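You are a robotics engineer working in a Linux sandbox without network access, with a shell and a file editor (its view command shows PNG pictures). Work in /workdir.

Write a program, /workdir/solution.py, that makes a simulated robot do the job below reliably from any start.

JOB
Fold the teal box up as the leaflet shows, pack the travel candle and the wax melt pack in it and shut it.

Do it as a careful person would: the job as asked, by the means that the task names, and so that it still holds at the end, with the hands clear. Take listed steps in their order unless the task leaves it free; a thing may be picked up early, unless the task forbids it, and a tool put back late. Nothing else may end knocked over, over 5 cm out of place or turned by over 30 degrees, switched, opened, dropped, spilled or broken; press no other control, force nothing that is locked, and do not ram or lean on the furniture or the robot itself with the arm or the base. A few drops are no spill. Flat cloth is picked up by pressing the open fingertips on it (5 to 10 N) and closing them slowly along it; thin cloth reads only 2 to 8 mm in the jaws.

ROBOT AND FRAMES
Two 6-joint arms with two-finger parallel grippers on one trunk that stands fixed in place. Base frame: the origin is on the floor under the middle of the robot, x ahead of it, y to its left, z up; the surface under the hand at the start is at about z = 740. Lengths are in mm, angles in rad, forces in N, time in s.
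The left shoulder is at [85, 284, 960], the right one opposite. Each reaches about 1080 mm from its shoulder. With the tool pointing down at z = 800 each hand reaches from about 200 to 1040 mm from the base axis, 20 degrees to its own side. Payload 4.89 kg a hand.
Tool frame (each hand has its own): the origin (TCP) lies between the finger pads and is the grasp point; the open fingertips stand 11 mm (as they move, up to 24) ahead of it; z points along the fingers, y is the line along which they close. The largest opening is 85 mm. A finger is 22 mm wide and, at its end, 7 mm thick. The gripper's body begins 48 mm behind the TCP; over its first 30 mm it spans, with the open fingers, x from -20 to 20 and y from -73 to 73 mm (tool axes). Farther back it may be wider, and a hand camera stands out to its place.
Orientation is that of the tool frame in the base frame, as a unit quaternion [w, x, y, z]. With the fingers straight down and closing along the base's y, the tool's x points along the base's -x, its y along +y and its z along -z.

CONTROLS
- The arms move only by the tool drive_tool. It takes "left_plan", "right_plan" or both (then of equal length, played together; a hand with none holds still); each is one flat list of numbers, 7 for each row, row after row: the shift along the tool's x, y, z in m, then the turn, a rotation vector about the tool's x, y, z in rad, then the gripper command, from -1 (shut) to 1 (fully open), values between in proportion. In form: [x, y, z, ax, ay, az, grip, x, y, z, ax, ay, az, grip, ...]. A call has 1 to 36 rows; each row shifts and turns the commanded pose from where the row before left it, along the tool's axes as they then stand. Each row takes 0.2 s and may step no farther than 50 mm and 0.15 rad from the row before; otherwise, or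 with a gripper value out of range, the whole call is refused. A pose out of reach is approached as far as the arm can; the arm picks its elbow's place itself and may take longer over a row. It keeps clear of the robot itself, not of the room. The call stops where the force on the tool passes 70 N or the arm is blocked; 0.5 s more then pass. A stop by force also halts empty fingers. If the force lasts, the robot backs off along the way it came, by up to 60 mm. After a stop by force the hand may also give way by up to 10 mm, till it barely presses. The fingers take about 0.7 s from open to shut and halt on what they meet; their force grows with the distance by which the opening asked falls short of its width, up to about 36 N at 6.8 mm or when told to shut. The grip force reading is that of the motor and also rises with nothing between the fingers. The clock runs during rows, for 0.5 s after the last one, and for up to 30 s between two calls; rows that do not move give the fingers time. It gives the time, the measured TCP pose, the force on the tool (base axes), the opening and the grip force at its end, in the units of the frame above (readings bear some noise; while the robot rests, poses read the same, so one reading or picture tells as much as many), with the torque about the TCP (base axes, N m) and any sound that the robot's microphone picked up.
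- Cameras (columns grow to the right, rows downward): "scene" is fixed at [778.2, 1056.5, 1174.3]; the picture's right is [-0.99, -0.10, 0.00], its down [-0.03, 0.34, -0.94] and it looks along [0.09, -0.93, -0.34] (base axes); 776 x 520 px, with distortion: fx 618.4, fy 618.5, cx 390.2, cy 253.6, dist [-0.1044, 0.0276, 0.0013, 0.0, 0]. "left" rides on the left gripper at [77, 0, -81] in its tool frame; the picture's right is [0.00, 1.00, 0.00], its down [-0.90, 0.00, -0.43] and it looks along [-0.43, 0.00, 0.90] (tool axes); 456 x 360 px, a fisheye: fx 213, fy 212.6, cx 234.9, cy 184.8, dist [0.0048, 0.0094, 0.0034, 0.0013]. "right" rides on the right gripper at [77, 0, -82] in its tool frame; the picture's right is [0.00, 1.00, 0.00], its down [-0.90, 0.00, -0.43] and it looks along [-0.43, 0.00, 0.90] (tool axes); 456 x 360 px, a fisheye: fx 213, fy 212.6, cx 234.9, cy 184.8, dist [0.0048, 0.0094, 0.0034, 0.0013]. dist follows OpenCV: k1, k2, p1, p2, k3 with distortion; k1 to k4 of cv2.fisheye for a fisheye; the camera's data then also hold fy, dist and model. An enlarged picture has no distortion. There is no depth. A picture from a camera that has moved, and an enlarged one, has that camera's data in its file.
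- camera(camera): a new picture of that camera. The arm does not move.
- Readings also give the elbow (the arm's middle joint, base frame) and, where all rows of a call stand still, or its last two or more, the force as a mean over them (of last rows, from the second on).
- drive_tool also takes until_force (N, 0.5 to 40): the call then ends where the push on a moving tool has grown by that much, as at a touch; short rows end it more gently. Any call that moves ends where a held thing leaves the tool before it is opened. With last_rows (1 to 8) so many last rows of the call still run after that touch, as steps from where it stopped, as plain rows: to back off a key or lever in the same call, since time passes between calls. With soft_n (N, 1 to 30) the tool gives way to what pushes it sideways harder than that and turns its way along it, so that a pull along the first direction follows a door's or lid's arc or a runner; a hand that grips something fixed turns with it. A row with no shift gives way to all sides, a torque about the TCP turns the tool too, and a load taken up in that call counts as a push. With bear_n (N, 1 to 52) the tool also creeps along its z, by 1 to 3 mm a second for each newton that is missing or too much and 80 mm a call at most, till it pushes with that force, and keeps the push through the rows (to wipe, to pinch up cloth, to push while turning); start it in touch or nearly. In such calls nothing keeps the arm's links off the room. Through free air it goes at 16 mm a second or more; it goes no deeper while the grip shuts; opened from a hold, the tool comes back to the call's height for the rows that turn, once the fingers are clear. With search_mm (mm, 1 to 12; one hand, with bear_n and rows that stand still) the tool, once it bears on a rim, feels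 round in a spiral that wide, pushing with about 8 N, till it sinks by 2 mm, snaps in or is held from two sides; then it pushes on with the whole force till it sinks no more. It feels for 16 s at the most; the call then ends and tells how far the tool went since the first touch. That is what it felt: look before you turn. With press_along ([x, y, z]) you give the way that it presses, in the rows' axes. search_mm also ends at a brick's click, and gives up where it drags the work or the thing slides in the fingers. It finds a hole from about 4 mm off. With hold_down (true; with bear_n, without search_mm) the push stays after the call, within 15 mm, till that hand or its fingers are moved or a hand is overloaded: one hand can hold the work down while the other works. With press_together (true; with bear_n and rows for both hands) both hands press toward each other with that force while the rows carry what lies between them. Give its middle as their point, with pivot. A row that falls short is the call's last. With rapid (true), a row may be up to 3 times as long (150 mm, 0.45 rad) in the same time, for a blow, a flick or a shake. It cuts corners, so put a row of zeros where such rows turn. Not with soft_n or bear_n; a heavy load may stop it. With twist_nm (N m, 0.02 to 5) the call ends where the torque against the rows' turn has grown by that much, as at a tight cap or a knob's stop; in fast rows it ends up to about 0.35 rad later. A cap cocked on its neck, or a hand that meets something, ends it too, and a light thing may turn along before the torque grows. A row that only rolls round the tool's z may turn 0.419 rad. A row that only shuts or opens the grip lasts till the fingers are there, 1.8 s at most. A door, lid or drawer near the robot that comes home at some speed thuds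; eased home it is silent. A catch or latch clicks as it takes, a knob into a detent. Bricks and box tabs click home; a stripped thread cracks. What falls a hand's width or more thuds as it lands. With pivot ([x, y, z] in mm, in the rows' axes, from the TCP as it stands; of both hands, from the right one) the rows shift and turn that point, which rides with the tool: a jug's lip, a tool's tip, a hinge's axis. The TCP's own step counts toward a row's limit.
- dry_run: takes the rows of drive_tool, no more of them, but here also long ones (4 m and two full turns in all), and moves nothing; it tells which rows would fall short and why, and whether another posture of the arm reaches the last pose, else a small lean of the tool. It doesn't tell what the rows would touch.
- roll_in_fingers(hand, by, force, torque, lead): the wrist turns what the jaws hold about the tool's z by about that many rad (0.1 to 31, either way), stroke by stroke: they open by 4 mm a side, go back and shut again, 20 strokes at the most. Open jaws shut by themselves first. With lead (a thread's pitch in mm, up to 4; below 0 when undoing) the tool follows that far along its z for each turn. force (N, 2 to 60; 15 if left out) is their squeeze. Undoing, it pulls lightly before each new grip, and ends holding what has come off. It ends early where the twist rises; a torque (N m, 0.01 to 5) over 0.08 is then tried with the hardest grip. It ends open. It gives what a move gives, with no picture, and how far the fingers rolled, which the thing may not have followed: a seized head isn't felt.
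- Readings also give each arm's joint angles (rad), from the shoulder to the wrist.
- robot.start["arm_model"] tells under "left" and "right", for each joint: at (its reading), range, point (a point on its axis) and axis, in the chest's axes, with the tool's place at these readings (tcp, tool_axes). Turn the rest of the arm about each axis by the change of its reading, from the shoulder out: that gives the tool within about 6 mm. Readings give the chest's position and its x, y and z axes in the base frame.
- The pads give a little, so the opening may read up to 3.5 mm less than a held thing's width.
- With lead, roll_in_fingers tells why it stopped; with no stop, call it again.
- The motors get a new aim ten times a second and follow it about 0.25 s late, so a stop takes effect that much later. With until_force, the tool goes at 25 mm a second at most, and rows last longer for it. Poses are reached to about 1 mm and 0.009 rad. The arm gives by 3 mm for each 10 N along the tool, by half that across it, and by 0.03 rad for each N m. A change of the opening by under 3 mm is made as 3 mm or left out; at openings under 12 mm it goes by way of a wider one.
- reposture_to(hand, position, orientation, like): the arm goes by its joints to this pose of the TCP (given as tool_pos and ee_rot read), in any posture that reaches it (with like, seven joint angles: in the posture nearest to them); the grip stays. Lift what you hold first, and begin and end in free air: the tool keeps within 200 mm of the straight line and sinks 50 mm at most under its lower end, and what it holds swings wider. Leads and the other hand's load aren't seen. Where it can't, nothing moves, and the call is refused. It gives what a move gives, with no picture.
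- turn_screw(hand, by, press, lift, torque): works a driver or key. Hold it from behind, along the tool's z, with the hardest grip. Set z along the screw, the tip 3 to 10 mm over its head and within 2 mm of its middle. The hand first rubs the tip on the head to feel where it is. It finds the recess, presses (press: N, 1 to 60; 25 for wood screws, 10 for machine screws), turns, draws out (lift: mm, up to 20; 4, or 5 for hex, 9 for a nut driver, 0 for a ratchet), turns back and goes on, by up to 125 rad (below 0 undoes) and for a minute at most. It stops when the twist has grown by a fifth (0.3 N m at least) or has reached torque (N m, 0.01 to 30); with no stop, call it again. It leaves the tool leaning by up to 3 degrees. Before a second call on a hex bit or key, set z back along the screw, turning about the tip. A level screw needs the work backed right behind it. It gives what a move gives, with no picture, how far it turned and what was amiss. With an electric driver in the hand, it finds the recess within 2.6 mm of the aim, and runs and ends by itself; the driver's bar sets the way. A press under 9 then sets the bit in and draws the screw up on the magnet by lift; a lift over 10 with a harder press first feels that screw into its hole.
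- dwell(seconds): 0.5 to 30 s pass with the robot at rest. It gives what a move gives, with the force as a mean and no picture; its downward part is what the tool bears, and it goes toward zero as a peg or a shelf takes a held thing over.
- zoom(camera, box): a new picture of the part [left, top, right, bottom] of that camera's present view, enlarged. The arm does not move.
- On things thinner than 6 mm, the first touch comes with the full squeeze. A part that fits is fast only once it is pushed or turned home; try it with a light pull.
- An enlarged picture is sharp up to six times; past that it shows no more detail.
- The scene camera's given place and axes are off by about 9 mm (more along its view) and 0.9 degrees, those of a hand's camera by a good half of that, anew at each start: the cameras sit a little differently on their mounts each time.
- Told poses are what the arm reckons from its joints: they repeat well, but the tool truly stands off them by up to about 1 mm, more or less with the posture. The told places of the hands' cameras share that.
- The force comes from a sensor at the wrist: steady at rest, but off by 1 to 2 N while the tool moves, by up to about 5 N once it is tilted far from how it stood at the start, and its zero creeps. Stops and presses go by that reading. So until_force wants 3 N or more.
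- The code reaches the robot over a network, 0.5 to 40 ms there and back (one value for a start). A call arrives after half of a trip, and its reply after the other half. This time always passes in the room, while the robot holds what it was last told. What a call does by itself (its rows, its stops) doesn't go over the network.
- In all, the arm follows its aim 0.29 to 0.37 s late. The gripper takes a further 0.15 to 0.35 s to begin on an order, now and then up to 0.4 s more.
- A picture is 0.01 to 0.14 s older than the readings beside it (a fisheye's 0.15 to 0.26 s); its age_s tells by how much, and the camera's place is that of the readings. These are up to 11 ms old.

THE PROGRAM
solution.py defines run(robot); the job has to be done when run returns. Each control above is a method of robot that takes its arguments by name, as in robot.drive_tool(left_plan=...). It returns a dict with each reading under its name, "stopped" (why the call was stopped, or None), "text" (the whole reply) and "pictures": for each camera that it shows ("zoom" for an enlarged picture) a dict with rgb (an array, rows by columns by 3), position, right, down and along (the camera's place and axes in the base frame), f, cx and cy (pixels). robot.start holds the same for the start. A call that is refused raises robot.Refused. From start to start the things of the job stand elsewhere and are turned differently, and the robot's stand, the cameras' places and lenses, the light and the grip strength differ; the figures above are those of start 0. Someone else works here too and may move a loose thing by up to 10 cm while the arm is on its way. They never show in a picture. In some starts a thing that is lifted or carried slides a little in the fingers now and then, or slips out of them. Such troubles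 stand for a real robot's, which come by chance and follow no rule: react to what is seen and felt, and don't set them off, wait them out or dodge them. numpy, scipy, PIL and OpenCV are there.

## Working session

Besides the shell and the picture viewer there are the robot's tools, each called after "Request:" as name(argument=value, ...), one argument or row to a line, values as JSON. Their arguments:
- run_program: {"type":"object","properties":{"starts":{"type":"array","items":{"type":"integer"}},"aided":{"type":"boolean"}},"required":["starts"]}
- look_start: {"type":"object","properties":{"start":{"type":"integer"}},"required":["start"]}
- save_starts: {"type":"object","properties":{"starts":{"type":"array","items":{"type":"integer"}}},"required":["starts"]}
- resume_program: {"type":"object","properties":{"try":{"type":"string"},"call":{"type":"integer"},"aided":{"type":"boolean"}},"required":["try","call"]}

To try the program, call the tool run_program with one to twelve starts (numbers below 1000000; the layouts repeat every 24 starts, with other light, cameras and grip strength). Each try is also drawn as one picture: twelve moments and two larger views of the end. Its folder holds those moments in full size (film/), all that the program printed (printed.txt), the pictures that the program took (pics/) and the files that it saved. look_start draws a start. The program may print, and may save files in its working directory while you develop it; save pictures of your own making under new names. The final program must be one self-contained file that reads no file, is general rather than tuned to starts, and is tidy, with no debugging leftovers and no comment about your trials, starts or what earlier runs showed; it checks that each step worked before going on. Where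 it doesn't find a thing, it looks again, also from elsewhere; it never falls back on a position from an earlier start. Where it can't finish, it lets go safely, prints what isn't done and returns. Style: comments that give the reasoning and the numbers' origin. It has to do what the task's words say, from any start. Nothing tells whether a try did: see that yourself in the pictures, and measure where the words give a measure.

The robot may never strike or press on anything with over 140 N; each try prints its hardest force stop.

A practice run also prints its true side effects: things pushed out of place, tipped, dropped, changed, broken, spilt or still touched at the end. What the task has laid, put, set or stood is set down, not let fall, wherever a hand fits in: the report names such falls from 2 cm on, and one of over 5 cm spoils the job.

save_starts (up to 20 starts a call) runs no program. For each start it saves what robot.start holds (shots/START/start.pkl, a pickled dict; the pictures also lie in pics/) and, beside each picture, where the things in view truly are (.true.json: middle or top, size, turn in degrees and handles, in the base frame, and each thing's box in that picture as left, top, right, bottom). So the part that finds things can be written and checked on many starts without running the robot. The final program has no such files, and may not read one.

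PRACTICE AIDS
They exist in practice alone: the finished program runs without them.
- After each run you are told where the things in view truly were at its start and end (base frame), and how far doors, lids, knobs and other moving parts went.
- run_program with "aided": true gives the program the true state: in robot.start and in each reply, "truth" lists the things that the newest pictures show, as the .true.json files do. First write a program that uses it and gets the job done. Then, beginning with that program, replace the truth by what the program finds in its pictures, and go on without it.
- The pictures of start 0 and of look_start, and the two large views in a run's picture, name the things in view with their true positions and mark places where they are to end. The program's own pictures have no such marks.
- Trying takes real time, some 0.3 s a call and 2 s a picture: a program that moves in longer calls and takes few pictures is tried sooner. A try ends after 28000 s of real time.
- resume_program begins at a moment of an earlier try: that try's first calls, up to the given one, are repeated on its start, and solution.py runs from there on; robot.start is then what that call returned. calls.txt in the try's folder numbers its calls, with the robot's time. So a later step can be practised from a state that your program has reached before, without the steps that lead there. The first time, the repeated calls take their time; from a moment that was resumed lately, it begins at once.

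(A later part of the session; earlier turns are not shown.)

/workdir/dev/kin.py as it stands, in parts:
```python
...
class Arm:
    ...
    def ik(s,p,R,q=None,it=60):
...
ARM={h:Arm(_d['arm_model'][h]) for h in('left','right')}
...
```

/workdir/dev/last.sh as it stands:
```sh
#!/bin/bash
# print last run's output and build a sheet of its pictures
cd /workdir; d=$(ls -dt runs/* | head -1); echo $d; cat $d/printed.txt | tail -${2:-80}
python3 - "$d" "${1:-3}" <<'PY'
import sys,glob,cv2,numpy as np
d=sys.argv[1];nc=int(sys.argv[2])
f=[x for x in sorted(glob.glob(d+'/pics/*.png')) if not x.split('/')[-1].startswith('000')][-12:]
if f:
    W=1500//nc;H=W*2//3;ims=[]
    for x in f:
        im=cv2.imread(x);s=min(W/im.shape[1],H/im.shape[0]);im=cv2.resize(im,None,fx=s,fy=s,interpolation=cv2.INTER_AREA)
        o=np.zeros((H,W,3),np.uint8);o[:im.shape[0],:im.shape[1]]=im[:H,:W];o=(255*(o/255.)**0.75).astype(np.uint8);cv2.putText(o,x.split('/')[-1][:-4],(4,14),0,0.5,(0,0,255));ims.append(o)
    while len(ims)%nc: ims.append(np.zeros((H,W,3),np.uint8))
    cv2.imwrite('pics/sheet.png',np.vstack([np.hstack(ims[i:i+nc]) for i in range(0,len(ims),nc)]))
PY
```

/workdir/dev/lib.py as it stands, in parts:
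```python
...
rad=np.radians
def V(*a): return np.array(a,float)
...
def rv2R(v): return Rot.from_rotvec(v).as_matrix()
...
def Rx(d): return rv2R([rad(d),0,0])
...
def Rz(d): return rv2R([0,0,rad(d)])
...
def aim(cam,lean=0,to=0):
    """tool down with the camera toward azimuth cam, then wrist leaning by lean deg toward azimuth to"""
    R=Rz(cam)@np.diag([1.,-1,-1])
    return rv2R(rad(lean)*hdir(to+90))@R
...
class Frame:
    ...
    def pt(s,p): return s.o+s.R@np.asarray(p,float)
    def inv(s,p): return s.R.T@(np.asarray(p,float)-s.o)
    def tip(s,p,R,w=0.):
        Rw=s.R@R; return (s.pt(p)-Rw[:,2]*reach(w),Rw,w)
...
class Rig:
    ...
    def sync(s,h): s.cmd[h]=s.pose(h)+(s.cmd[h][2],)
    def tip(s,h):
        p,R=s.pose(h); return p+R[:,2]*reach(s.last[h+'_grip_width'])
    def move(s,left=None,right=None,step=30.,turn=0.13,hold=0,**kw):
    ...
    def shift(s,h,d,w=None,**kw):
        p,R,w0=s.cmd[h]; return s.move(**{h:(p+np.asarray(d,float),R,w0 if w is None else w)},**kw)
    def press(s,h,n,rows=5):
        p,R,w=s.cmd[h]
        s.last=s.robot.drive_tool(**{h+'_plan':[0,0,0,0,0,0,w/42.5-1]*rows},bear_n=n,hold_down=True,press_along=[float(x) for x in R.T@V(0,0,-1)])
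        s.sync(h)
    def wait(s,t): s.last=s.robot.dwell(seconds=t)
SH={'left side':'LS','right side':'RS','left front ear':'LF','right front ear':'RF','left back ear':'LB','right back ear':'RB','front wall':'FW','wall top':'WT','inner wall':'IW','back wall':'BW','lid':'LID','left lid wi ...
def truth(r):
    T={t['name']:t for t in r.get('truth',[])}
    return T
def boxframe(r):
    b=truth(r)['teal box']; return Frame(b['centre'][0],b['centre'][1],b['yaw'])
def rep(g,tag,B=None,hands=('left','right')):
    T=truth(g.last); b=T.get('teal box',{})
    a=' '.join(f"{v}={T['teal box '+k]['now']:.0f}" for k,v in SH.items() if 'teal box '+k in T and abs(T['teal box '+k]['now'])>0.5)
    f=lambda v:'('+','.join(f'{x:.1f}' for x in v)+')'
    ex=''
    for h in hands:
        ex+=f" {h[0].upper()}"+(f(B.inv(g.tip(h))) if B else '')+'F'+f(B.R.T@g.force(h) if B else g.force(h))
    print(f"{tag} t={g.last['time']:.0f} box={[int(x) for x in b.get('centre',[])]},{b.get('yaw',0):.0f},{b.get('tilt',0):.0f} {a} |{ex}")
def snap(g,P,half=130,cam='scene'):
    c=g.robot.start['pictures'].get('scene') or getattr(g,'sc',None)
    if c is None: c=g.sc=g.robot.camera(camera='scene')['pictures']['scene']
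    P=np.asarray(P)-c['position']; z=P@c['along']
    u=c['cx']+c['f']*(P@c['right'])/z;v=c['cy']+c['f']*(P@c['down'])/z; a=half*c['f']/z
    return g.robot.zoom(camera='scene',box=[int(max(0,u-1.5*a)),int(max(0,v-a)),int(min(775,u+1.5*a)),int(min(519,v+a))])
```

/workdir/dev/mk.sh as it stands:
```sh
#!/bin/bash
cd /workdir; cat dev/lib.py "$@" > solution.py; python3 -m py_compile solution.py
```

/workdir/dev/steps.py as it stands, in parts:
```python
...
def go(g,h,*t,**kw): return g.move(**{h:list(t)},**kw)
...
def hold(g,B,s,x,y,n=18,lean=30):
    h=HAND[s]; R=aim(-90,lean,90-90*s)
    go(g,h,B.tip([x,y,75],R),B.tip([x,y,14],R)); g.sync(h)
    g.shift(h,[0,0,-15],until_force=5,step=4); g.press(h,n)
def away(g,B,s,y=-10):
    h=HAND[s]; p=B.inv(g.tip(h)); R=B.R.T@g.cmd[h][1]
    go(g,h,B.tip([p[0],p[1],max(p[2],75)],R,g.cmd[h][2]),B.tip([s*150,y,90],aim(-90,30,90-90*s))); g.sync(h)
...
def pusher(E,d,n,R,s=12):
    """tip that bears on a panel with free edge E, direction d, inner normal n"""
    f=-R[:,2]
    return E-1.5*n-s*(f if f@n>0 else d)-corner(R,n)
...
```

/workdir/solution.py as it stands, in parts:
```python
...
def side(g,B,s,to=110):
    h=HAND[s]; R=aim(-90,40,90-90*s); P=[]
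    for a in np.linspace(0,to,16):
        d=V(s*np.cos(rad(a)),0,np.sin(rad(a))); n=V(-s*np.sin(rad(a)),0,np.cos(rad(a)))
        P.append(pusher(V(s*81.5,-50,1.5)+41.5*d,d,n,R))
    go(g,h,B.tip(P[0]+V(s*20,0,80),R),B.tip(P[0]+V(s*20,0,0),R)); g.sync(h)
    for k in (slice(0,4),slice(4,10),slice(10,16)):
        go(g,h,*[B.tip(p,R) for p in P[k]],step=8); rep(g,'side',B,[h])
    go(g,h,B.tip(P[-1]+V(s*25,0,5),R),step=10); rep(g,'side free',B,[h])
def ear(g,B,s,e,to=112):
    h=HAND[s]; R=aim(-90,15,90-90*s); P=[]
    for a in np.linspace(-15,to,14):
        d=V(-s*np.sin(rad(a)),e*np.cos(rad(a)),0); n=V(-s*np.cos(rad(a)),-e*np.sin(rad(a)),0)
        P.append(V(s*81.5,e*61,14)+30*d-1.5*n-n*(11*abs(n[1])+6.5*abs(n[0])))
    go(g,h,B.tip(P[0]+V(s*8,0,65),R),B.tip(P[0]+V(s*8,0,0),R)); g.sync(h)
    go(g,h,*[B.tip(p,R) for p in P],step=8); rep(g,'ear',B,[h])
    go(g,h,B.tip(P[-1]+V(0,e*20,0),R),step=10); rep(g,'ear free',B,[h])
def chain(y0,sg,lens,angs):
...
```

Request:
resume_program(
  try="015_start15",
  call=13,
  aided=true,
)

```text
start 15: the program ran to its end; ended at 121 s after 32 calls; force stops 0; side effects: gift post is still touched; picture: runs/016_start15/film.png
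truly, at the start (base frame, mm): teal box middle [735.0, -130.0, 741.0], turned -105.0 degrees; travel candle middle [817.0, 123.0, 754.0], turned 78.0 degrees; teal box inside top [737.0, -131.0, 743.0], turned -105.0 degrees; wax melt pack middle [739.0, -315.0, 751.0], turned -130.0 degrees; teal box right side middle [709.0, -229.0, 741.0], turned to 0.0 degrees (shut 90.0, open 0.0); teal box right front ear middle [625.0, -207.0, 741.0], turned to -0.0 degrees (shut 90.0, open 0.0); teal box right back ear middle [790.0, -250.0, 741.0], turned to 0.0 degrees (shut 90.0, open 0.0); teal box front wall middle [653.0, -109.0, 741.0], turned to -0.0 degrees (shut 90.0, open 0.0); teal box wall top middle [630.0, -103.0, 741.0], turned to -0.0 degrees (shut 90.0, open 0.0); teal box right lid wing middle [873.0, -262.0, 741.0], turned to 0.0 degrees (shut 90.0, open 0.0); teal box inner wall middle [607.0, -97.0, 741.0], turned to 0.0 degrees (shut 90.0, open 0.0); teal box back wall middle [817.0, -152.0, 741.0], turned to -0.0 degrees (shut 90.0, open 0.0); teal box lid middle [894.0, -173.0, 741.0], turned to -0.0 degrees (shut 90.0, open 0.0); teal box left front ear middle [678.0, -10.0, 741.0], turned to -0.0 degrees (shut 90.0, open 0.0); teal box left side middle [761.0, -32.0, 741.0], turned to 0.0 degrees (shut 90.0, open 0.0); teal box left back ear middle [842.0, -54.0, 741.0], turned to 0.0 degrees (shut 90.0, open 0.0)
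truly, at the end (base frame, mm): teal box middle [563.0, -5.0, 741.0], turned -94.0 degrees; travel candle middle [817.0, 123.0, 754.0], turned 78.0 degrees; teal box inside top [565.0, -5.0, 743.0], turned -94.0 degrees; wax melt pack middle [739.0, -315.0, 751.0], turned -130.0 degrees; teal box right front ear middle [474.0, -92.0, 763.0], turned to -30.9 degrees (shut 90.0, open 0.0); teal box right side middle [557.0, -84.0, 762.0], turned to 93.8 degrees (shut 90.0, open 0.0); teal box front wall middle [478.0, 2.0, 741.0], turned to -0.1 degrees (shut 90.0, open 0.0); teal box left side middle [570.0, 97.0, 742.0], turned to 0.0 degrees (shut 90.0, open 0.0); teal box back wall middle [647.0, -11.0, 742.0], turned to 0.0 degrees (shut 90.0, open 0.0); teal box wall top middle [454.0, 3.0, 741.0], turned to -0.0 degrees (shut 90.0, open 0.0); teal box left front ear middle [484.0, 103.0, 742.0], turned to 0.0 degrees (shut 90.0, open 0.0); teal box left back ear middle [654.0, 91.0, 742.0], turned to 0.0 degrees (shut 90.0, open 0.0); teal box inner wall middle [431.0, 5.0, 741.0], turned to -0.0 degrees (shut 90.0, open 0.0); teal box right back ear middle [634.0, -105.0, 763.0], turned to -41.3 degrees (shut 90.0, open 0.0); teal box lid middle [727.0, -16.0, 742.0], turned to 0.0 degrees (shut 90.0, open 0.0); teal box left lid wing middle [736.0, 75.0, 742.0], turned to -0.0 degrees (shut 90.0, open 0.0)
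truly, parts that move: teal box right side turns from 90 (shut) to 0 (open) degrees: 0 at the start, 0 to 159.3 on the way, 93.8 at the end; teal box right front ear turns from 90 (shut) to 0 (open) degrees: -0 at the start, -71.1 to -0 on the way, -30.9 at the end; teal box right back ear turns from 90 (shut) to 0 (open) degrees: 0 at the start, -74.5 to 0.1 on the way, -41.3 at the end; teal box front wall turns from 90 (shut) to 0 (open) degrees: -0 at the start, -0.1 to -0 on the way, -0.1 at the end; teal box wall top turns from 90 (shut) to 0 (open) degrees: -0 at the start, -0 to -0 on the way, -0 at the end; teal box right lid wing turns from 90 (shut) to 0 (open) degrees: 0 at the start, 0 to 0 on the way, 0 at the end; teal box inner wall turns from 90 (shut) to 0 (open) degrees: 0 at the start, 0 to 0 on the way, -0 at the end; teal box back wall turns from 90 (shut) to 0 (open) degrees: -0 at the start, -0 to -0 on the way, 0 at the end
30 t=40 box=[562, -6, 741],-93,0 RS=35 | R(118.5,-50.4,10.0)F(1.1,0.1,1.5)
60 wait0 t=42 box=[562, -5, 741],-93,0 RS=63 | R(104.6,-50.6,25.6)F(1.2,0.1,2.1)
5 wait0 t=44 box=[562, -5, 741],-93,0 RS=30 | R(122.0,-50.4,-6.1)F(-0.6,0.6,4.8)
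60 wait0 t=46 box=[562, -6, 741],-93,0 RS=58 | R(104.6,-50.4,26.7)F(1.0,1.4,4.9)
60 wait10 t=57 box=[562, -5, 741],-94,0 RS=57 | R(104.5,-50.3,26.5)F(0.7,1.6,4.2)
5 wait0 t=60 box=[562, -5, 741],-94,0 RS=5 | R(123.8,-50.5,-4.1)F(4.6,-1.0,6.0)
5 wait5 t=66 box=[563, -5, 741],-94,0 RS=4 | R(123.6,-50.3,-4.8)F(4.0,-1.3,5.7)
90 wait0 t=69 box=[563, -5, 741],-94,0 RS=83 | R(89.0,-50.4,31.8)F(1.9,0.9,4.6)
20 wait0 t=72 box=[563, -5, 741],-94,0 RS=20 | R(121.3,-50.4,5.4)F(1.4,-0.9,6.5)
90 wait0 t=74 box=[563, -5, 741],-94,0 RS=83 | R(88.6,-50.4,31.9)F(2.3,0.4,6.6)
20 wait0 t=76 box=[563, -5, 741],-94,0 RS=19 | R(120.9,-50.5,5.4)F(2.1,-1.0,7.0)
90 wait0 t=79 box=[563, -5, 741],-94,0 RS=83 | R(88.4,-50.5,31.5)F(1.9,0.6,5.8)
20 wait0 t=82 box=[563, -5, 741],-94,0 RS=20 | R(121.0,-50.4,5.6)F(1.7,-0.4,7.6)
120 wait0 t=85 box=[563, -5, 741],-94,0 RS=114 | R(70.5,-50.1,28.4)F(1.0,1.6,7.7)
35 wait0 t=88 box=[563, -5, 741],-94,0 RS=56 | R(115.3,-50.4,13.9)F(-1.5,1.2,3.6)
150 wait0 t=92 box=[563, -5, 741],-94,0 RS=141 RF=-12 RB=-12 | R(52.4,-49.7,24.8)F(11.8,0.5,8.3)
50 wait0 t=95 box=[563, -5, 741],-94,0 RS=73 RF=-2 RB=-2 | R(108.1,-50.1,22.5)F(-1.2,0.8,4.7)
175 wait0 t=99 box=[563, -4, 741],-94,0 RS=150 RF=-37 RB=-38 | R(49.1,-49.5,19.4)F(15.1,-1.4,29.1)
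175 wait5 t=106 box=[563, -4, 741],-94,0 RS=159 RF=-71 RB=-74 | R(46.1,-48.8,15.1)F(6.4,2.6,19.3)
60 wait0 t=110 box=[563, -4, 741],-94,0 RS=94 RF=-31 RB=-41 | R(103.5,-50.0,26.1)F(-1.7,1.0,3.4)
60 wait10 t=121 box=[563, -5, 741],-94,0 RS=94 RF=-31 RB=-41 | R(103.4,-50.1,26.1)F(-1.6,0.8,3.6)
```

```bash
cd /workdir; cat > dev/e6.py <<'E'
def arc(B,s,a0,a1,R,y=-45):
    P=[]
    for a in np.linspace(a0,a1,max(2,int(abs(a1-a0)/8)+1)):
        d=V(s*np.cos(rad(a)),0,np.sin(rad(a))); n=V(-s*np.sin(rad(a)),0,np.cos(rad(a)))
        P.append(B.tip(pusher(V(s*81.5,y,1.5)+41.5*d,d,n,R,8),R))
    return P
def run(robot):
    g=Rig(robot); B=boxframe(robot.start); s=1; h='right'
    away(g,B,1); hold(g,B,-1,-5,-5,n=25); R=aim(-90,40,0)
    p0=B.inv(arc(B,1,-5,0,R,-50)[0][0]+(B.R@R)[:,2]*24.1)
    go(g,h,B.tip(p0+V(20,0,80),R),B.tip(p0+V(20,0,0),R)); g.sync(h)
    go(g,h,*arc(B,1,-5,30,R,-50),step=8); rep(g,'30',B,[h]); B=boxframe(g.last)
    cur=30
    def to(a,t=0):
        nonlocal cur
        go(g,h,*arc(B,1,cur,a,R,-50),step=8); cur=a
        if t: g.wait(t)
        rep(g,f'{a} wait{t}',B,[h])
    to(125);to(35);to(125,3);to(35);to(125,10);to(35);to(125,30);to(35);to(125,30);to(125,30);to(35);to(35,20);to(100,1);to(90,1);to(80,1);to(70,1);to(60,1)
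    snap(g,B.pt([0,0,30]))
E
dev/mk.sh dev/steps.py dev/e6.py
```

```text
(no output)
```

Request:
resume_program(
  try="015_start15",
  call=13,
  aided=true,
)

```text
start 15: the program ran to its end; ended at 214 s after 36 calls; force stops 0; side effects: gift post is still touched; picture: runs/017_start15/film.png
truly, at the start (base frame, mm): teal box middle [735.0, -130.0, 741.0], turned -105.0 degrees; travel candle middle [817.0, 123.0, 754.0], turned 78.0 degrees; teal box inside top [737.0, -131.0, 743.0], turned -105.0 degrees; wax melt pack middle [739.0, -315.0, 751.0], turned -130.0 degrees; teal box right side middle [709.0, -229.0, 741.0], turned to 0.0 degrees (shut 90.0, open 0.0); teal box right front ear middle [625.0, -207.0, 741.0], turned to -0.0 degrees (shut 90.0, open 0.0); teal box right back ear middle [790.0, -250.0, 741.0], turned to 0.0 degrees (shut 90.0, open 0.0); teal box front wall middle [653.0, -109.0, 741.0], turned to -0.0 degrees (shut 90.0, open 0.0); teal box wall top middle [630.0, -103.0, 741.0], turned to -0.0 degrees (shut 90.0, open 0.0); teal box right lid wing middle [873.0, -262.0, 741.0], turned to 0.0 degrees (shut 90.0, open 0.0); teal box inner wall middle [607.0, -97.0, 741.0], turned to 0.0 degrees (shut 90.0, open 0.0); teal box back wall middle [817.0, -152.0, 741.0], turned to -0.0 degrees (shut 90.0, open 0.0); teal box lid middle [894.0, -173.0, 741.0], turned to -0.0 degrees (shut 90.0, open 0.0); teal box left front ear middle [678.0, -10.0, 741.0], turned to -0.0 degrees (shut 90.0, open 0.0); teal box left side middle [761.0, -32.0, 741.0], turned to 0.0 degrees (shut 90.0, open 0.0); teal box left back ear middle [842.0, -54.0, 741.0], turned to 0.0 degrees (shut 90.0, open 0.0)
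truly, at the end (base frame, mm): teal box middle [563.0, -6.0, 741.0], turned -94.0 degrees; travel candle middle [817.0, 123.0, 754.0], turned 78.0 degrees; teal box inside top [565.0, -6.0, 743.0], turned -94.0 degrees; wax melt pack middle [739.0, -315.0, 751.0], turned -130.0 degrees; teal box right front ear middle [471.0, -88.0, 761.0], turned to 0.0 degrees (shut 90.0, open 0.0); teal box right side middle [557.0, -93.0, 761.0], turned to 71.4 degrees (shut 90.0, open 0.0); teal box front wall middle [479.0, 0.0, 741.0], turned to -0.1 degrees (shut 90.0, open 0.0); teal box left side middle [570.0, 96.0, 742.0], turned to 0.0 degrees (shut 90.0, open 0.0); teal box back wall middle [648.0, -11.0, 741.0], turned to 0.0 degrees (shut 90.0, open 0.0); teal box wall top middle [455.0, 2.0, 741.0], turned to -0.0 degrees (shut 90.0, open 0.0); teal box left front ear middle [484.0, 102.0, 741.0], turned to 0.0 degrees (shut 90.0, open 0.0); teal box left back ear middle [654.0, 90.0, 742.0], turned to 0.0 degrees (shut 90.0, open 0.0); teal box inner wall middle [432.0, 3.0, 741.0], turned to -0.0 degrees (shut 90.0, open 0.0); teal box right back ear middle [641.0, -99.0, 761.0], turned to 0.1 degrees (shut 90.0, open 0.0); teal box lid middle [727.0, -17.0, 741.0], turned to -0.0 degrees (shut 90.0, open 0.0); teal box left lid wing middle [736.0, 75.0, 741.0], turned to -0.0 degrees (shut 90.0, open 0.0)
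truly, parts that move: teal box right side turns from 90 (shut) to 0 (open) degrees: 0 at the start, 0 to 121 on the way, 71.4 at the end; teal box right front ear turns from 90 (shut) to 0 (open) degrees: -0 at the start, -0 to -0 on the way, 0 at the end; teal box right back ear turns from 90 (shut) to 0 (open) degrees: 0 at the start, 0 to 0.1 on the way, 0.1 at the end; teal box front wall turns from 90 (shut) to 0 (open) degrees: -0 at the start, -0.1 to -0 on the way, -0.1 at the end; teal box wall top turns from 90 (shut) to 0 (open) degrees: -0 at the start, -0 to -0 on the way, -0 at the end; teal box right lid wing turns from 90 (shut) to 0 (open) degrees: 0 at the start, 0 to 0 on the way, 0 at the end; teal box inner wall turns from 90 (shut) to 0 (open) degrees: 0 at the start, 0 to 0 on the way, -0 at the end; teal box back wall turns from 90 (shut) to 0 (open) degrees: -0 at the start, -0 to -0 on the way, 0 at the end
30 t=40 box=[562, -6, 741],-93,0 RS=35 | R(118.5,-50.4,10.0)F(1.1,0.1,1.5)
125 wait0 t=43 box=[562, -5, 741],-93,0 RS=119 | R(68.5,-50.3,28.2)F(0.4,1.4,7.9)
35 wait0 t=46 box=[562, -5, 741],-93,0 RS=38 | R(116.6,-50.3,15.2)F(1.9,-0.3,7.4)
125 wait3 t=53 box=[562, -5, 741],-94,0 RS=121 | R(67.8,-50.5,26.5)F(1.2,2.1,7.6)
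35 wait0 t=56 box=[562, -5, 741],-94,0 RS=69 | R(115.3,-50.4,14.5)F(-1.9,0.7,4.1)
125 wait10 t=70 box=[563, -5, 741],-94,0 RS=120 | R(68.5,-50.5,26.4)F(1.3,0.2,4.9)
35 wait0 t=73 box=[563, -5, 741],-94,0 RS=71 | R(115.5,-50.1,14.6)F(-1.5,0.8,4.7)
125 wait30 t=106 box=[563, -5, 741],-94,0 RS=120 | R(67.9,-50.5,26.3)F(0.8,0.9,5.8)
35 wait0 t=110 box=[563, -5, 741],-94,0 RS=71 | R(115.1,-50.5,14.4)F(-1.9,1.1,4.0)
125 wait30 t=143 box=[563, -5, 741],-94,0 RS=119 | R(68.2,-50.2,26.8)F(0.2,0.5,6.2)
125 wait30 t=175 box=[563, -5, 741],-94,0 RS=119 | R(68.2,-50.2,26.7)F(0.3,0.4,6.0)
35 wait0 t=178 box=[563, -5, 741],-94,0 RS=71 | R(115.2,-50.4,13.9)F(-1.5,0.1,4.5)
35 wait20 t=199 box=[563, -6, 741],-94,0 RS=71 | R(115.1,-50.5,14.0)F(-1.6,0.3,4.4)
100 wait1 t=204 box=[563, -6, 741],-94,0 RS=95 | R(81.8,-50.3,30.9)F(-1.2,0.8,4.6)
90 wait1 t=206 box=[563, -6, 741],-94,0 RS=86 | R(87.4,-50.1,31.3)F(-1.9,-0.2,3.8)
80 wait1 t=209 box=[563, -6, 741],-94,0 RS=78 | R(93.0,-50.6,30.9)F(-2.3,1.2,4.2)
70 wait1 t=211 box=[563, -6, 741],-94,0 RS=71 | R(98.4,-50.5,28.5)F(-1.6,0.3,4.2)
60 wait1 t=214 box=[563, -6, 741],-94,0 RS=71 | R(103.4,-50.3,25.9)F(-2.8,0.4,4.3)
```

```bash
cd /workdir
python3 - <<'E'
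import sys; sys.path.insert(0,'dev')
from kin import *
for h in ARM:
    print(h, ARM[h].rng.round(2).tolist(), ARM[h].at)
for h,y in(('left',100),('right',-100)):
    a=ARM[h]
    for az in range(0,360,30):
        best=None
        for q6 in(-2,0,2):
            q=a.at.copy(); q[5]=q6
            qq,ok=a.ik(V(560,y,780),aim(az),q)
            if ok: best=qq
        print(h,az,None if best is None else best.round(2))
E
```

```text
left [[-2.97, 2.97], [-1.66, 1.95], [0.03, 2.86], [-1.15, 4.76], [-2.97, 2.97], [-3.05, 3.05]] [-0.17855 -0.04154  1.86331  1.82212  1.57097 -0.17872]
right [[-2.97, 2.97], [-1.66, 1.95], [0.03, 2.86], [-1.15, 4.76], [-2.97, 2.97], [-3.05, 3.05]] [0.34069 0.4667  1.4015  1.8682  1.57062 0.34069]
left 0 [ 0.34  0.56  1.88  2.44  1.57 -2.8 ]
left 30 [ 0.34  0.56  1.88  2.44  1.57 -2.28]
left 60 [ 0.34  0.56  1.88  2.44  1.57 -1.75]
left 90 [ 0.34  0.56  1.88  2.44  1.57 -1.23]
left 120 [ 0.34  0.56  1.88  2.44  1.57 -0.71]
left 150 [ 0.34  0.56  1.88  2.44  1.57 -0.18]
left 180 [0.34 0.56 1.88 2.44 1.57 0.34]
left 210 [0.34 0.56 1.88 2.44 1.57 0.87]
left 240 [0.34 0.56 1.88 2.44 1.57 1.39]
left 270 [0.34 0.56 1.88 2.44 1.57 1.91]
left 300 [0.34 0.56 1.88 2.44 1.57 2.44]
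left 330 [0.34 0.56 1.88 2.44 1.57 2.96]
right 0 [ 0.34  0.56  1.88  2.44  1.57 -2.8 ]
right 30 [0.34 0.56 1.88 2.44 1.57 2.96]
right 60 [0.34 0.56 1.88 2.44 1.57 2.44]
right 90 [0.34 0.56 1.88 2.44 1.57 1.91]
right 120 [0.34 0.56 1.88 2.44 1.57 1.39]
right 150 [0.34 0.56 1.88 2.44 1.57 0.87]
right 180 [0.34 0.56 1.88 2.44 1.57 0.34]
right 210 [ 0.34  0.56  1.88  2.44  1.57 -0.18]
right 240 [ 0.34  0.56  1.88  2.44  1.57 -0.71]
right 270 [ 0.34  0.56  1.88  2.44  1.57 -1.23]
right 300 [ 0.34  0.56  1.88  2.44  1.57 -1.75]
right 330 [ 0.34  0.56  1.88  2.44  1.57 -2.28]
```

```bash
cd /workdir; cat > dev/model.py <<'E'
# name: (parent, point on the crease, direction away from it, outline) in the flat blank
def _panels():
    P={'base':(None,None,None,[(-81.5,-64),(81.5,-64),(81.5,64),(-81.5,64)])}
    sym=lambda half:half+[(-x,y) for x,y in half[::-1]]
    P['FW']=('base',(0,-64),(0,-1),sym([(82,-64),(82,-105.3)]))
    P['WT']=('FW',(0,-105.3),(0,-1),sym([(79,-105.3),(79,-112.1)]))
    P['IW']=('WT',(0,-112.1),(0,-1),sym([(79,-112.1),(76,-152),(61,-152),(58,-155),(30,-155),(27,-152)]))
    P['BW']=('base',(0,64),(0,1),sym([(82,64),(82,105.3)]))
    P['LID']=('BW',(0,105.3),(0,1),sym([(78,105.3),(78,223.2)]))
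    P['FL']=('LID',(0,223.2),(0,1),sym([(72,223.2),(60.5,256)]))
    for s,c in((1,'R'),(-1,'L')):
        m=lambda pts:[(s*x,y) for x,y in pts]
        P[c+'S']=('base',(s*81.5,0),(s,0),m([(81.5,-61),(123,-61),(123,61),(81.5,61)]))
        P[c+'F']=(c+'S',(s*103,-61),(0,-1),m([(85,-61),(121.5,-61),(121.5,-93),(111,-113.5),(85,-113.5)]))
        P[c+'B']=(c+'S',(s*103,61),(0,1),m([(85,61),(121.5,61),(121.5,90),(112,108.5),(85,108.5)]))
        P[c+'W']=('LID',(s*77,165),(s,0),m([(77,109),(80,109),(90,113.5),(100,126),(110.5,146),(110.5,204),(77,216.5)]))
    return P
PANELS=_panels()
def place(name,A):
    """rotation and shift that take flat-blank points of a panel to the box frame"""
    parent,h,d,_=PANELS[name]
    if parent is None: return np.eye(3),np.zeros(3)
    R0,t0=place(parent,A); h=V(*h,1.5); R=rv2R(rad(A.get(name,0))*np.cross(V(*d,0),V(0,0,1)))
    return R0@R,t0+R0@(h-R@h)
def inside(poly,p):
    poly=np.asarray(poly,float); a=poly; b=np.roll(poly,-1,0); x,y=p[:,0,None],p[:,1,None]
    with np.errstate(all='ignore'):
        return (((a[:,1]>y)!=(b[:,1]>y))&(x<a[:,0]+(y-a[:,1])*(b[:,0]-a[:,0])/(b[:,1]-a[:,1]))).sum(1)%2==1
_h=np.arange(0,60,1.); _u=np.linspace(-1,1,9)
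def finger_points(back=(-1,1)):
    hx=np.interp(_h,[0,37,45,60],[11,11,19.5,19.5]); hy=np.interp(_h,[0,2,7,50,60],[5,7,8.5,31,33])
    return np.array([(x*u,y*v,-h) for h,x,y in zip(_h,hx,hy) for u in _u for v in _u if abs(u)==1 or abs(v)==1 or h==0])
FINGER=finger_points()
def bearing(name,A,uv,R,gap=0.,pts=None):
    """tip of the shut fingers that lie against the outer face of a panel, over its point uv"""
    Rp,t=place(name,A); q=(FINGER if pts is None else pts)@(Rp.T@R).T+V(*uv,0)
    over=inside(PANELS[name][3],q)
    return t+Rp@V(*uv,-q[over,2].max()-gap)
E
cat > dev/steps.py <<'E'
HAND={1:'right',-1:'left'}; LR={1:'R',-1:'L'}
def angs(g):
    T=truth(g.last); return {v:T['teal box '+k]['now'] for k,v in SH.items() if 'teal box '+k in T}
def go(g,h,*t,**kw): return g.move(**{h:list(t)},**kw)
def mark(g,tag): print('## call',g.n,tag)
def lift(g,h,dz=70):
    g.shift(h,[0,0,dz]); g.sync(h)
def look(g,cam):
    g.robot.camera(camera=cam)
def std(s,out=30,fwd=0):
    """camera inward, wrist leaning to the hand's own side, and toward box +y"""
    return Rx(-fwd)@aim(90+90*s,out,90-90*s)
def steer(g,B,G,pl,pr,n=8):
    W=Frame(0,0,0); P={'left':pl,'right':pr}; R={'left':aim(180,10,90),'right':aim(180,10,-90)}
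    T=lambda F,z,dy=0:{h:W.tip([*F.pt([*P[h],0])[:2],z],Rz(dy)@R[h]) for h in P}
    g.move(**T(B,70)); g.move(**T(B,12))
    z={}
    for h in P:
        g.sync(h); g.shift(h,[0,0,-15],until_force=5,step=4); g.shift(h,[0,0,2]); z[h]=g.cmd[h][0][2]-2
    c=(V(*pl,0)+V(*pr,0))/2; c0,c1=B.pt(c),G.pt(c); path={h:[] for h in P}
    for t in np.linspace(0,1,9):
        yaw=B.yaw+t*(G.yaw-B.yaw); o=c0+t*(c1-c0)-Rz(yaw)@c
        for h,v in T(Frame(o[0],o[1],yaw),0,t*(G.yaw-B.yaw)).items(): path[h].append((V(*v[0][:2],z[h]-1.5),v[1],0.))
    g.move(**{h:p[0] for h,p in path.items()},hold=1); rep(g,'pressed',B)
    g.move(**path,step=10,turn=0.06); rep(g,'moved',G)
    g.move(**{h:(g.cmd[h][0]+V(0,0,80),)+g.cmd[h][1:] for h in P}); g.sync('left'); g.sync('right')
def hold(g,B,s,x,y,n=18,lean=35):
    h=HAND[s]; R=std(s,lean)
    go(g,h,B.tip([x,y,75],R),B.tip([x,y,20],R)); g.sync(h)
    g.shift(h,[0,0,-15],until_force=5,step=4); g.press(h,n)
def away(g,B,s,y=-10):
    h=HAND[s]; p=B.inv(g.tip(h)); R=B.R.T@g.cmd[h][1]
    go(g,h,B.tip([p[0],p[1],max(p[2],85)],R,g.cmd[h][2]),B.tip([s*150,y,95],std(s,35))); g.sync(h)
def sweep(g,B,h,name,A,uv,Rf,a0,a1,n=None):
    out=[]
    for a in np.linspace(a0,a1,n or max(2,int(abs(a1-a0)/8)+1)):
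        R=Rf(a) if callable(Rf) else Rf
        out.append(B.tip(bearing(name,{**A,name:a},uv(a) if callable(uv) else uv,R),R))
    return out
def off(B,t,d): return (t[0]+B.R@np.asarray(d,float),)+t[1:]
def side(g,B,s,to=136):
    h=HAND[s]; R=std(s,45); name=LR[s]+'S'; S=lambda a,b:sweep(g,B,h,name,{},(s*115,-40),R,a,b)
    p=S(-6,0)[0]
    go(g,h,off(B,p,[s*30,0,90]),off(B,p,[s*30,0,0]),p); g.sync(h)
    for a,b in((-6,20),(20,60),(60,to)):
        go(g,h,*S(a,b),step=8); rep(g,f'side {b}',B,[h])
    g.wait(3); rep(g,'held',B,[h])
    go(g,h,off(B,g.cmd[h],[s*30,0,35]),step=15); rep(g,'side free',B,[h])
def ear(g,B,s,e,to=122):
    h=HAND[s]; A=angs(g); name=LR[s]+('F' if e<0 else 'B'); R=std(s,20,e*25)
    S=lambda a,b:sweep(g,B,h,name,A,(s*100,e*98),R,a,b)
    p=S(-12,0)[0]
    go(g,h,off(B,p,[s*10,0,70]),off(B,p,[s*10,0,0]),p); g.sync(h)
    for a,b in((-12,60),(60,to)):
        go(g,h,*S(a,b),step=8); rep(g,f'ear {b}',B,[h])
    g.wait(3); rep(g,'held',B,[h])
    go(g,h,off(B,g.cmd[h],[-s*5,e*20,45]),step=15); rep(g,'ear free',B,[h])
E
cat > dev/e7.py <<'E'
def run(robot):
    g=Rig(robot); G=Frame(533,0,-90)
    for i in range(2):
        B=boxframe(g.last); steer(g,B,G,(-94,175),(94,175))
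    B=boxframe(g.last); mark(g,'placed')
    for s in(1,-1):
        away(g,B,s); hold(g,B,-s,-s*10,25); side(g,B,s); away(g,B,s)
        ear(g,B,s,-1); snap(g,B.pt([0,0,30])); look(g,HAND[-s]); away(g,B,s); away(g,B,-s); B=boxframe(g.last); mark(g,'side')
E
dev/mk.sh dev/model.py dev/steps.py dev/e7.py
```

```text
(no output)
```

Request:
run_program(
  starts=[15],
  aided=true,
)

```text
start 15: the program crashed; ended at 4 s after 1 calls; force stops 0; side effects: none; picture: runs/018_start15/film.png
truly, at the start (base frame, mm): teal box middle [735.0, -130.0, 741.0], turned -105.0 degrees; travel candle middle [817.0, 123.0, 754.0], turned 78.0 degrees; teal box inside top [737.0, -131.0, 743.0], turned -105.0 degrees; wax melt pack middle [739.0, -315.0, 751.0], turned -130.0 degrees; teal box right side middle [709.0, -229.0, 741.0], turned to 0.0 degrees (shut 90.0, open 0.0); teal box right front ear middle [625.0, -207.0, 741.0], turned to -0.0 degrees (shut 90.0, open 0.0); teal box right back ear middle [790.0, -250.0, 741.0], turned to 0.0 degrees (shut 90.0, open 0.0); teal box front wall middle [653.0, -109.0, 741.0], turned to -0.0 degrees (shut 90.0, open 0.0); teal box wall top middle [630.0, -103.0, 741.0], turned to -0.0 degrees (shut 90.0, open 0.0); teal box right lid wing middle [873.0, -262.0, 741.0], turned to 0.0 degrees (shut 90.0, open 0.0); teal box inner wall middle [607.0, -97.0, 741.0], turned to 0.0 degrees (shut 90.0, open 0.0); teal box back wall middle [817.0, -152.0, 741.0], turned to -0.0 degrees (shut 90.0, open 0.0); teal box lid middle [894.0, -173.0, 741.0], turned to -0.0 degrees (shut 90.0, open 0.0); teal box left front ear middle [678.0, -10.0, 741.0], turned to -0.0 degrees (shut 90.0, open 0.0); teal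 box left side middle [761.0, -32.0, 741.0], turned to 0.0 degrees (shut 90.0, open 0.0); teal box left back ear middle [842.0, -54.0, 741.0], turned to 0.0 degrees (shut 90.0, open 0.0)
truly, at the end (base frame, mm): teal box middle [735.0, -130.0, 741.0], turned -105.0 degrees; travel candle middle [817.0, 123.0, 754.0], turned 78.0 degrees; teal box inside top [737.0, -131.0, 743.0], turned -105.0 degrees; wax melt pack middle [739.0, -315.0, 751.0], turned -130.0 degrees; teal box right lid wing middle [873.0, -262.0, 741.0], turned to 0.0 degrees (shut 90.0, open 0.0); teal box right back ear middle [790.0, -250.0, 741.0], turned to 0.0 degrees (shut 90.0, open 0.0); teal box left back ear middle [842.0, -54.0, 741.0], turned to 0.0 degrees (shut 90.0, open 0.0); teal box left lid wing middle [920.0, -84.0, 741.0], turned to 0.0 degrees (shut 90.0, open 0.0); teal box lid middle [894.0, -173.0, 741.0], turned to -0.0 degrees (shut 90.0, open 0.0); teal box left side middle [761.0, -32.0, 741.0], turned to 0.0 degrees (shut 90.0, open 0.0); teal box back wall middle [817.0, -152.0, 741.0], turned to -0.0 degrees (shut 90.0, open 0.0); teal box lid flap middle [966.0, -192.0, 741.0], turned to 0.0 degrees (shut 90.0, open 0.0); teal box right side middle [709.0, -229.0, 741.0], turned to 0.0 degrees (shut 90.0, open 0.0); teal box left front ear middle [678.0, -10.0, 741.0], turned to -0.0 degrees (shut 90.0, open 0.0); teal box right front ear middle [625.0, -207.0, 741.0], turned to -0.0 degrees (shut 90.0, open 0.0); teal box front wall middle [653.0, -109.0, 741.0], turned to -0.0 degrees (shut 90.0, open 0.0)
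truly, parts that move: teal box right side turns from 90 (shut) to 0 (open) degrees: 0 at the start, 0 to 0 on the way, 0 at the end; teal box right front ear turns from 90 (shut) to 0 (open) degrees: -0 at the start, -0 to -0 on the way, -0 at the end; teal box right back ear turns from 90 (shut) to 0 (open) degrees: 0 at the start, 0 to 0 on the way, 0 at the end; teal box front wall turns from 90 (shut) to 0 (open) degrees: -0 at the start, -0 to -0 on the way, -0 at the end; teal box wall top turns from 90 (shut) to 0 (open) degrees: -0 at the start, -0 to -0 on the way, -0 at the end; teal box right lid wing turns from 90 (shut) to 0 (open) degrees: 0 at the start, 0 to 0 on the way, 0 at the end; teal box inner wall turns from 90 (shut) to 0 (open) degrees: 0 at the start, 0 to 0 on the way, 0 at the end; teal box back wall turns from 90 (shut) to 0 (open) degrees: -0 at the start, -0 to -0 on the way, -0 at the end
SHORT ['left hand out of reach, approached as far as the arm can: row 15 (row 15: joint 3 at its end (1 is at the shoulder); short by 21.0 mm and 0.0 rad)']
Traceback (most recent call last):
  File "solution.py", line 198, in run
    B=boxframe(g.last); steer(g,B,G,(-94,175),(94,175))
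                        ~~~~~^^^^^^^^^^^^^^^^^^^^^^^^^^
  File "solution.py", line 153, in steer
    g.move(**T(B,70)); g.move(**T(B,12))
    ~~~~~~^^^^^^^^^^^
  File "solution.py", line 70, in move
    if not ('until_force' in kw and 'as was asked' in (s.last['stopped'] or '')): raise RuntimeError('move failed')
                                                                                  ^^^^^^^^^^^^^^^^^^^^^^^^^^^^^^^^^
RuntimeError: move failed
```

```bash
cd /workdir; python3 - <<'E'
s=open('dev/e7.py').read()
s=s.replace("""    for i in range(2):
        B=boxframe(g.last); steer(g,B,G,(-94,175),(94,175))
""","""    for i in range(2):
        B=boxframe(g.last); steer(g,B,G,(-102,85),(102,85))
""")
open('dev/e7.py','w').write(s)
E
dev/mk.sh dev/model.py dev/steps.py dev/e7.py
```

```text
(no output)
```

Request:
run_program(
  starts=[15],
  aided=true,
)

```text
start 15: the program crashed; ended at 82 s after 43 calls; force stops 1, the hardest at 70 N; side effects: gift post is still touched; picture: runs/019_start15/film.png
truly, at the start (base frame, mm): teal box middle [735.0, -130.0, 741.0], turned -105.0 degrees; travel candle middle [817.0, 123.0, 754.0], turned 78.0 degrees; teal box inside top [737.0, -131.0, 743.0], turned -105.0 degrees; wax melt pack middle [739.0, -315.0, 751.0], turned -130.0 degrees; teal box right side middle [709.0, -229.0, 741.0], turned to 0.0 degrees (shut 90.0, open 0.0); teal box right front ear middle [625.0, -207.0, 741.0], turned to -0.0 degrees (shut 90.0, open 0.0); teal box right back ear middle [790.0, -250.0, 741.0], turned to 0.0 degrees (shut 90.0, open 0.0); teal box front wall middle [653.0, -109.0, 741.0], turned to -0.0 degrees (shut 90.0, open 0.0); teal box wall top middle [630.0, -103.0,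 741.0], turned to -0.0 degrees (shut 90.0, open 0.0); teal box right lid wing middle [873.0, -262.0, 741.0], turned to 0.0 degrees (shut 90.0, open 0.0); teal box inner wall middle [607.0, -97.0, 741.0], turned to 0.0 degrees (shut 90.0, open 0.0); teal box back wall middle [817.0, -152.0, 741.0], turned to -0.0 degrees (shut 90.0, open 0.0); teal box lid middle [894.0, -173.0, 741.0], turned to -0.0 degrees (shut 90.0, open 0.0); teal box left front ear middle [678.0, -10.0, 741.0], turned to -0.0 degrees (shut 90.0, open 0.0); teal box left side middle [761.0, -32.0, 741.0], turned to 0.0 degrees (shut 90.0, open 0.0); teal box left back ear middle [842.0, -54.0, 741.0], turned to 0.0 degrees (shut 90.0, open 0.0)
truly, at the end (base frame, mm): teal box middle [537.0, 0.0, 741.0], turned -90.0 degrees; travel candle middle [817.0, 123.0, 754.0], turned 78.0 degrees; teal box inside top [538.0, 0.0, 743.0], turned -90.0 degrees; wax melt pack middle [739.0, -315.0, 751.0], turned -130.0 degrees; teal box left side middle [537.0, 102.0, 742.0], turned to 0.0 degrees (shut 90.0, open 0.0); teal box left front ear middle [450.0, 102.0, 742.0], turned to 0.0 degrees (shut 90.0, open 0.0); teal box right side middle [537.0, -88.0, 761.0], turned to 71.4 degrees (shut 90.0, open 0.0); teal box back wall middle [621.0, 0.0, 741.0], turned to -0.0 degrees (shut 90.0, open 0.0); teal box right back ear middle [621.0, -88.0, 761.0], turned to 0.0 degrees (shut 90.0, open 0.0); teal box right front ear middle [465.0, -66.0, 768.0], turned to 65.5 degrees (shut 90.0, open 0.0); teal box front wall middle [452.0, 0.0, 741.0], turned to -0.0 degrees (shut 90.0, open 0.0); teal box left back ear middle [621.0, 102.0, 742.0], turned to 0.0 degrees (shut 90.0, open 0.0); teal box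 wall top middle [428.0, 0.0, 741.0], turned to -0.0 degrees (shut 90.0, open 0.0); teal box lid middle [701.0, 0.0, 741.0], turned to 0.0 degrees (shut 90.0, open 0.0); teal box right lid wing middle [703.0, -92.0, 742.0], turned to 0.0 degrees (shut 90.0, open 0.0); teal box inner wall middle [404.0, 0.0, 741.0], turned to -0.0 degrees (shut 90.0, open 0.0)
truly, parts that move: teal box right side turns from 90 (shut) to 0 (open) degrees: 0 at the start, 0 to 133.1 on the way, 71.4 at the end; teal box right front ear turns from 90 (shut) to 0 (open) degrees: -0 at the start, -0 to 116.8 on the way, 65.5 at the end; teal box right back ear turns from 90 (shut) to 0 (open) degrees: 0 at the start, 0 to 0 on the way, 0 at the end; teal box front wall turns from 90 (shut) to 0 (open) degrees: -0 at the start, -0 to -0 on the way, -0 at the end; teal box wall top turns from 90 (shut) to 0 (open) degrees: -0 at the start, -0 to -0 on the way, -0 at the end; teal box right lid wing turns from 90 (shut) to 0 (open) degrees: 0 at the start, 0 to 0 on the way, 0 at the end; teal box inner wall turns from 90 (shut) to 0 (open) degrees: 0 at the start, 0 to 0 on the way, -0 at the end; teal box back wall turns from 90 (shut) to 0 (open) degrees: -0 at the start, -0 to -0 on the way, -0 at the end
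pressed t=11 box=[735, -130, 742],-105,0  | L(-101.7,85.2,3.5)F(0.6,-0.5,2.6) R(101.8,85.3,2.7)F(0.3,-0.3,4.5)
moved t=18 box=[558, -9, 742],-91,0  | L(-101.4,85.0,3.3)F(1.4,1.5,5.1) R(102.3,85.4,2.8)F(2.3,1.7,6.1)
pressed t=28 box=[557, -9, 742],-91,0  | L(-102.4,85.5,3.4)F(1.3,0.0,1.8) R(102.3,85.4,2.9)F(-0.7,-0.2,4.5)
moved t=30 box=[535, 0, 742],-90,0  | L(-101.8,86.2,3.2)F(1.2,1.5,3.5) R(102.3,85.5,2.8)F(1.2,0.7,4.1)
## call 18 placed
side 20 t=46 box=[536, 0, 741],-90,0 RS=18 | R(119.3,-40.2,-4.4)F(-0.2,-0.3,-0.3)
side 60 t=48 box=[536, 0, 741],-90,0 RS=60 | R(108.9,-39.6,24.3)F(0.5,0.1,3.0)
side 136 t=50 box=[536, 0, 741],-90,0 RS=133 | R(59.3,-39.5,27.5)F(-0.1,2.4,6.6)
held t=54 box=[536, 0, 741],-90,0 RS=133 | R(59.6,-39.7,27.2)F(-1.1,1.9,7.1)
side free t=56 box=[536, 0, 741],-90,0 RS=75 | R(88.4,-40.2,60.8)F(-1.5,0.1,4.1)
ear 60 t=62 box=[536, 0, 741],-90,0 RS=77 RF=57 | R(60.2,-88.3,26.4)F(-0.5,-1.4,2.8)
ear 122 t=64 box=[536, 0, 741],-90,0 RS=78 RF=117 | R(48.3,-53.1,29.2)F(-1.2,-0.8,2.5)
held t=68 box=[536, 0, 741],-90,0 RS=78 RF=117 | R(48.4,-53.0,29.2)F(-1.7,-0.5,2.5)
ear free t=69 box=[536, 0, 741],-90,0 RS=71 RF=66 | R(43.6,-73.0,73.7)F(-1.5,0.3,2.1)
## call 38 side
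STOP stopped in row 6 (left hand): the force on the tool passed its limit at 70 N (the readings are from after the stop); the commanded pose is now the measured one
Traceback (most recent call last):
  File "solution.py", line 201, in run
    away(g,B,s); hold(g,B,-s,-s*10,25); side(g,B,s); away(g,B,s)
                                        ~~~~^^^^^^^
  File "solution.py", line 181, in side
    go(g,h,off(B,p,[s*30,0,90]),off(B,p,[s*30,0,0]),p); g.sync(h)
    ~~^^^^^^^^^^^^^^^^^^^^^^^^^^^^^^^^^^^^^^^^^^^^^^^^
  File "solution.py", line 141, in go
    def go(g,h,*t,**kw): return g.move(**{h:list(t)},**kw)
                                ~~~~~~^^^^^^^^^^^^^^^^^^^^
  File "solution.py", line 70, in move
    if not ('until_force' in kw and 'as was asked' in (s.last['stopped'] or '')): raise RuntimeError('move failed')
                                                                                  ^^^^^^^^^^^^^^^^^^^^^^^^^^^^^^^^^
RuntimeError: move failed
```

```bash
cd /workdir; dev/last.sh 2 0; ls runs/019_start15/film runs/019_start15/pics
```

```text
runs/019_start15
runs/019_start15/film:
00_0s.png
01_6s.png
02_18s.png
03_30s.png
04_39s.png
05_44s.png
06_50s.png
07_55s.png
08_62s.png
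09_74s.png
10_80s.png
11_82s.png

runs/019_start15/pics:
000_left.json
000_left.png
000_right.json
000_right.png
000_scene.json
000_scene.png
045_zoom.json
045_zoom.png
046_left.json
046_left.png
```

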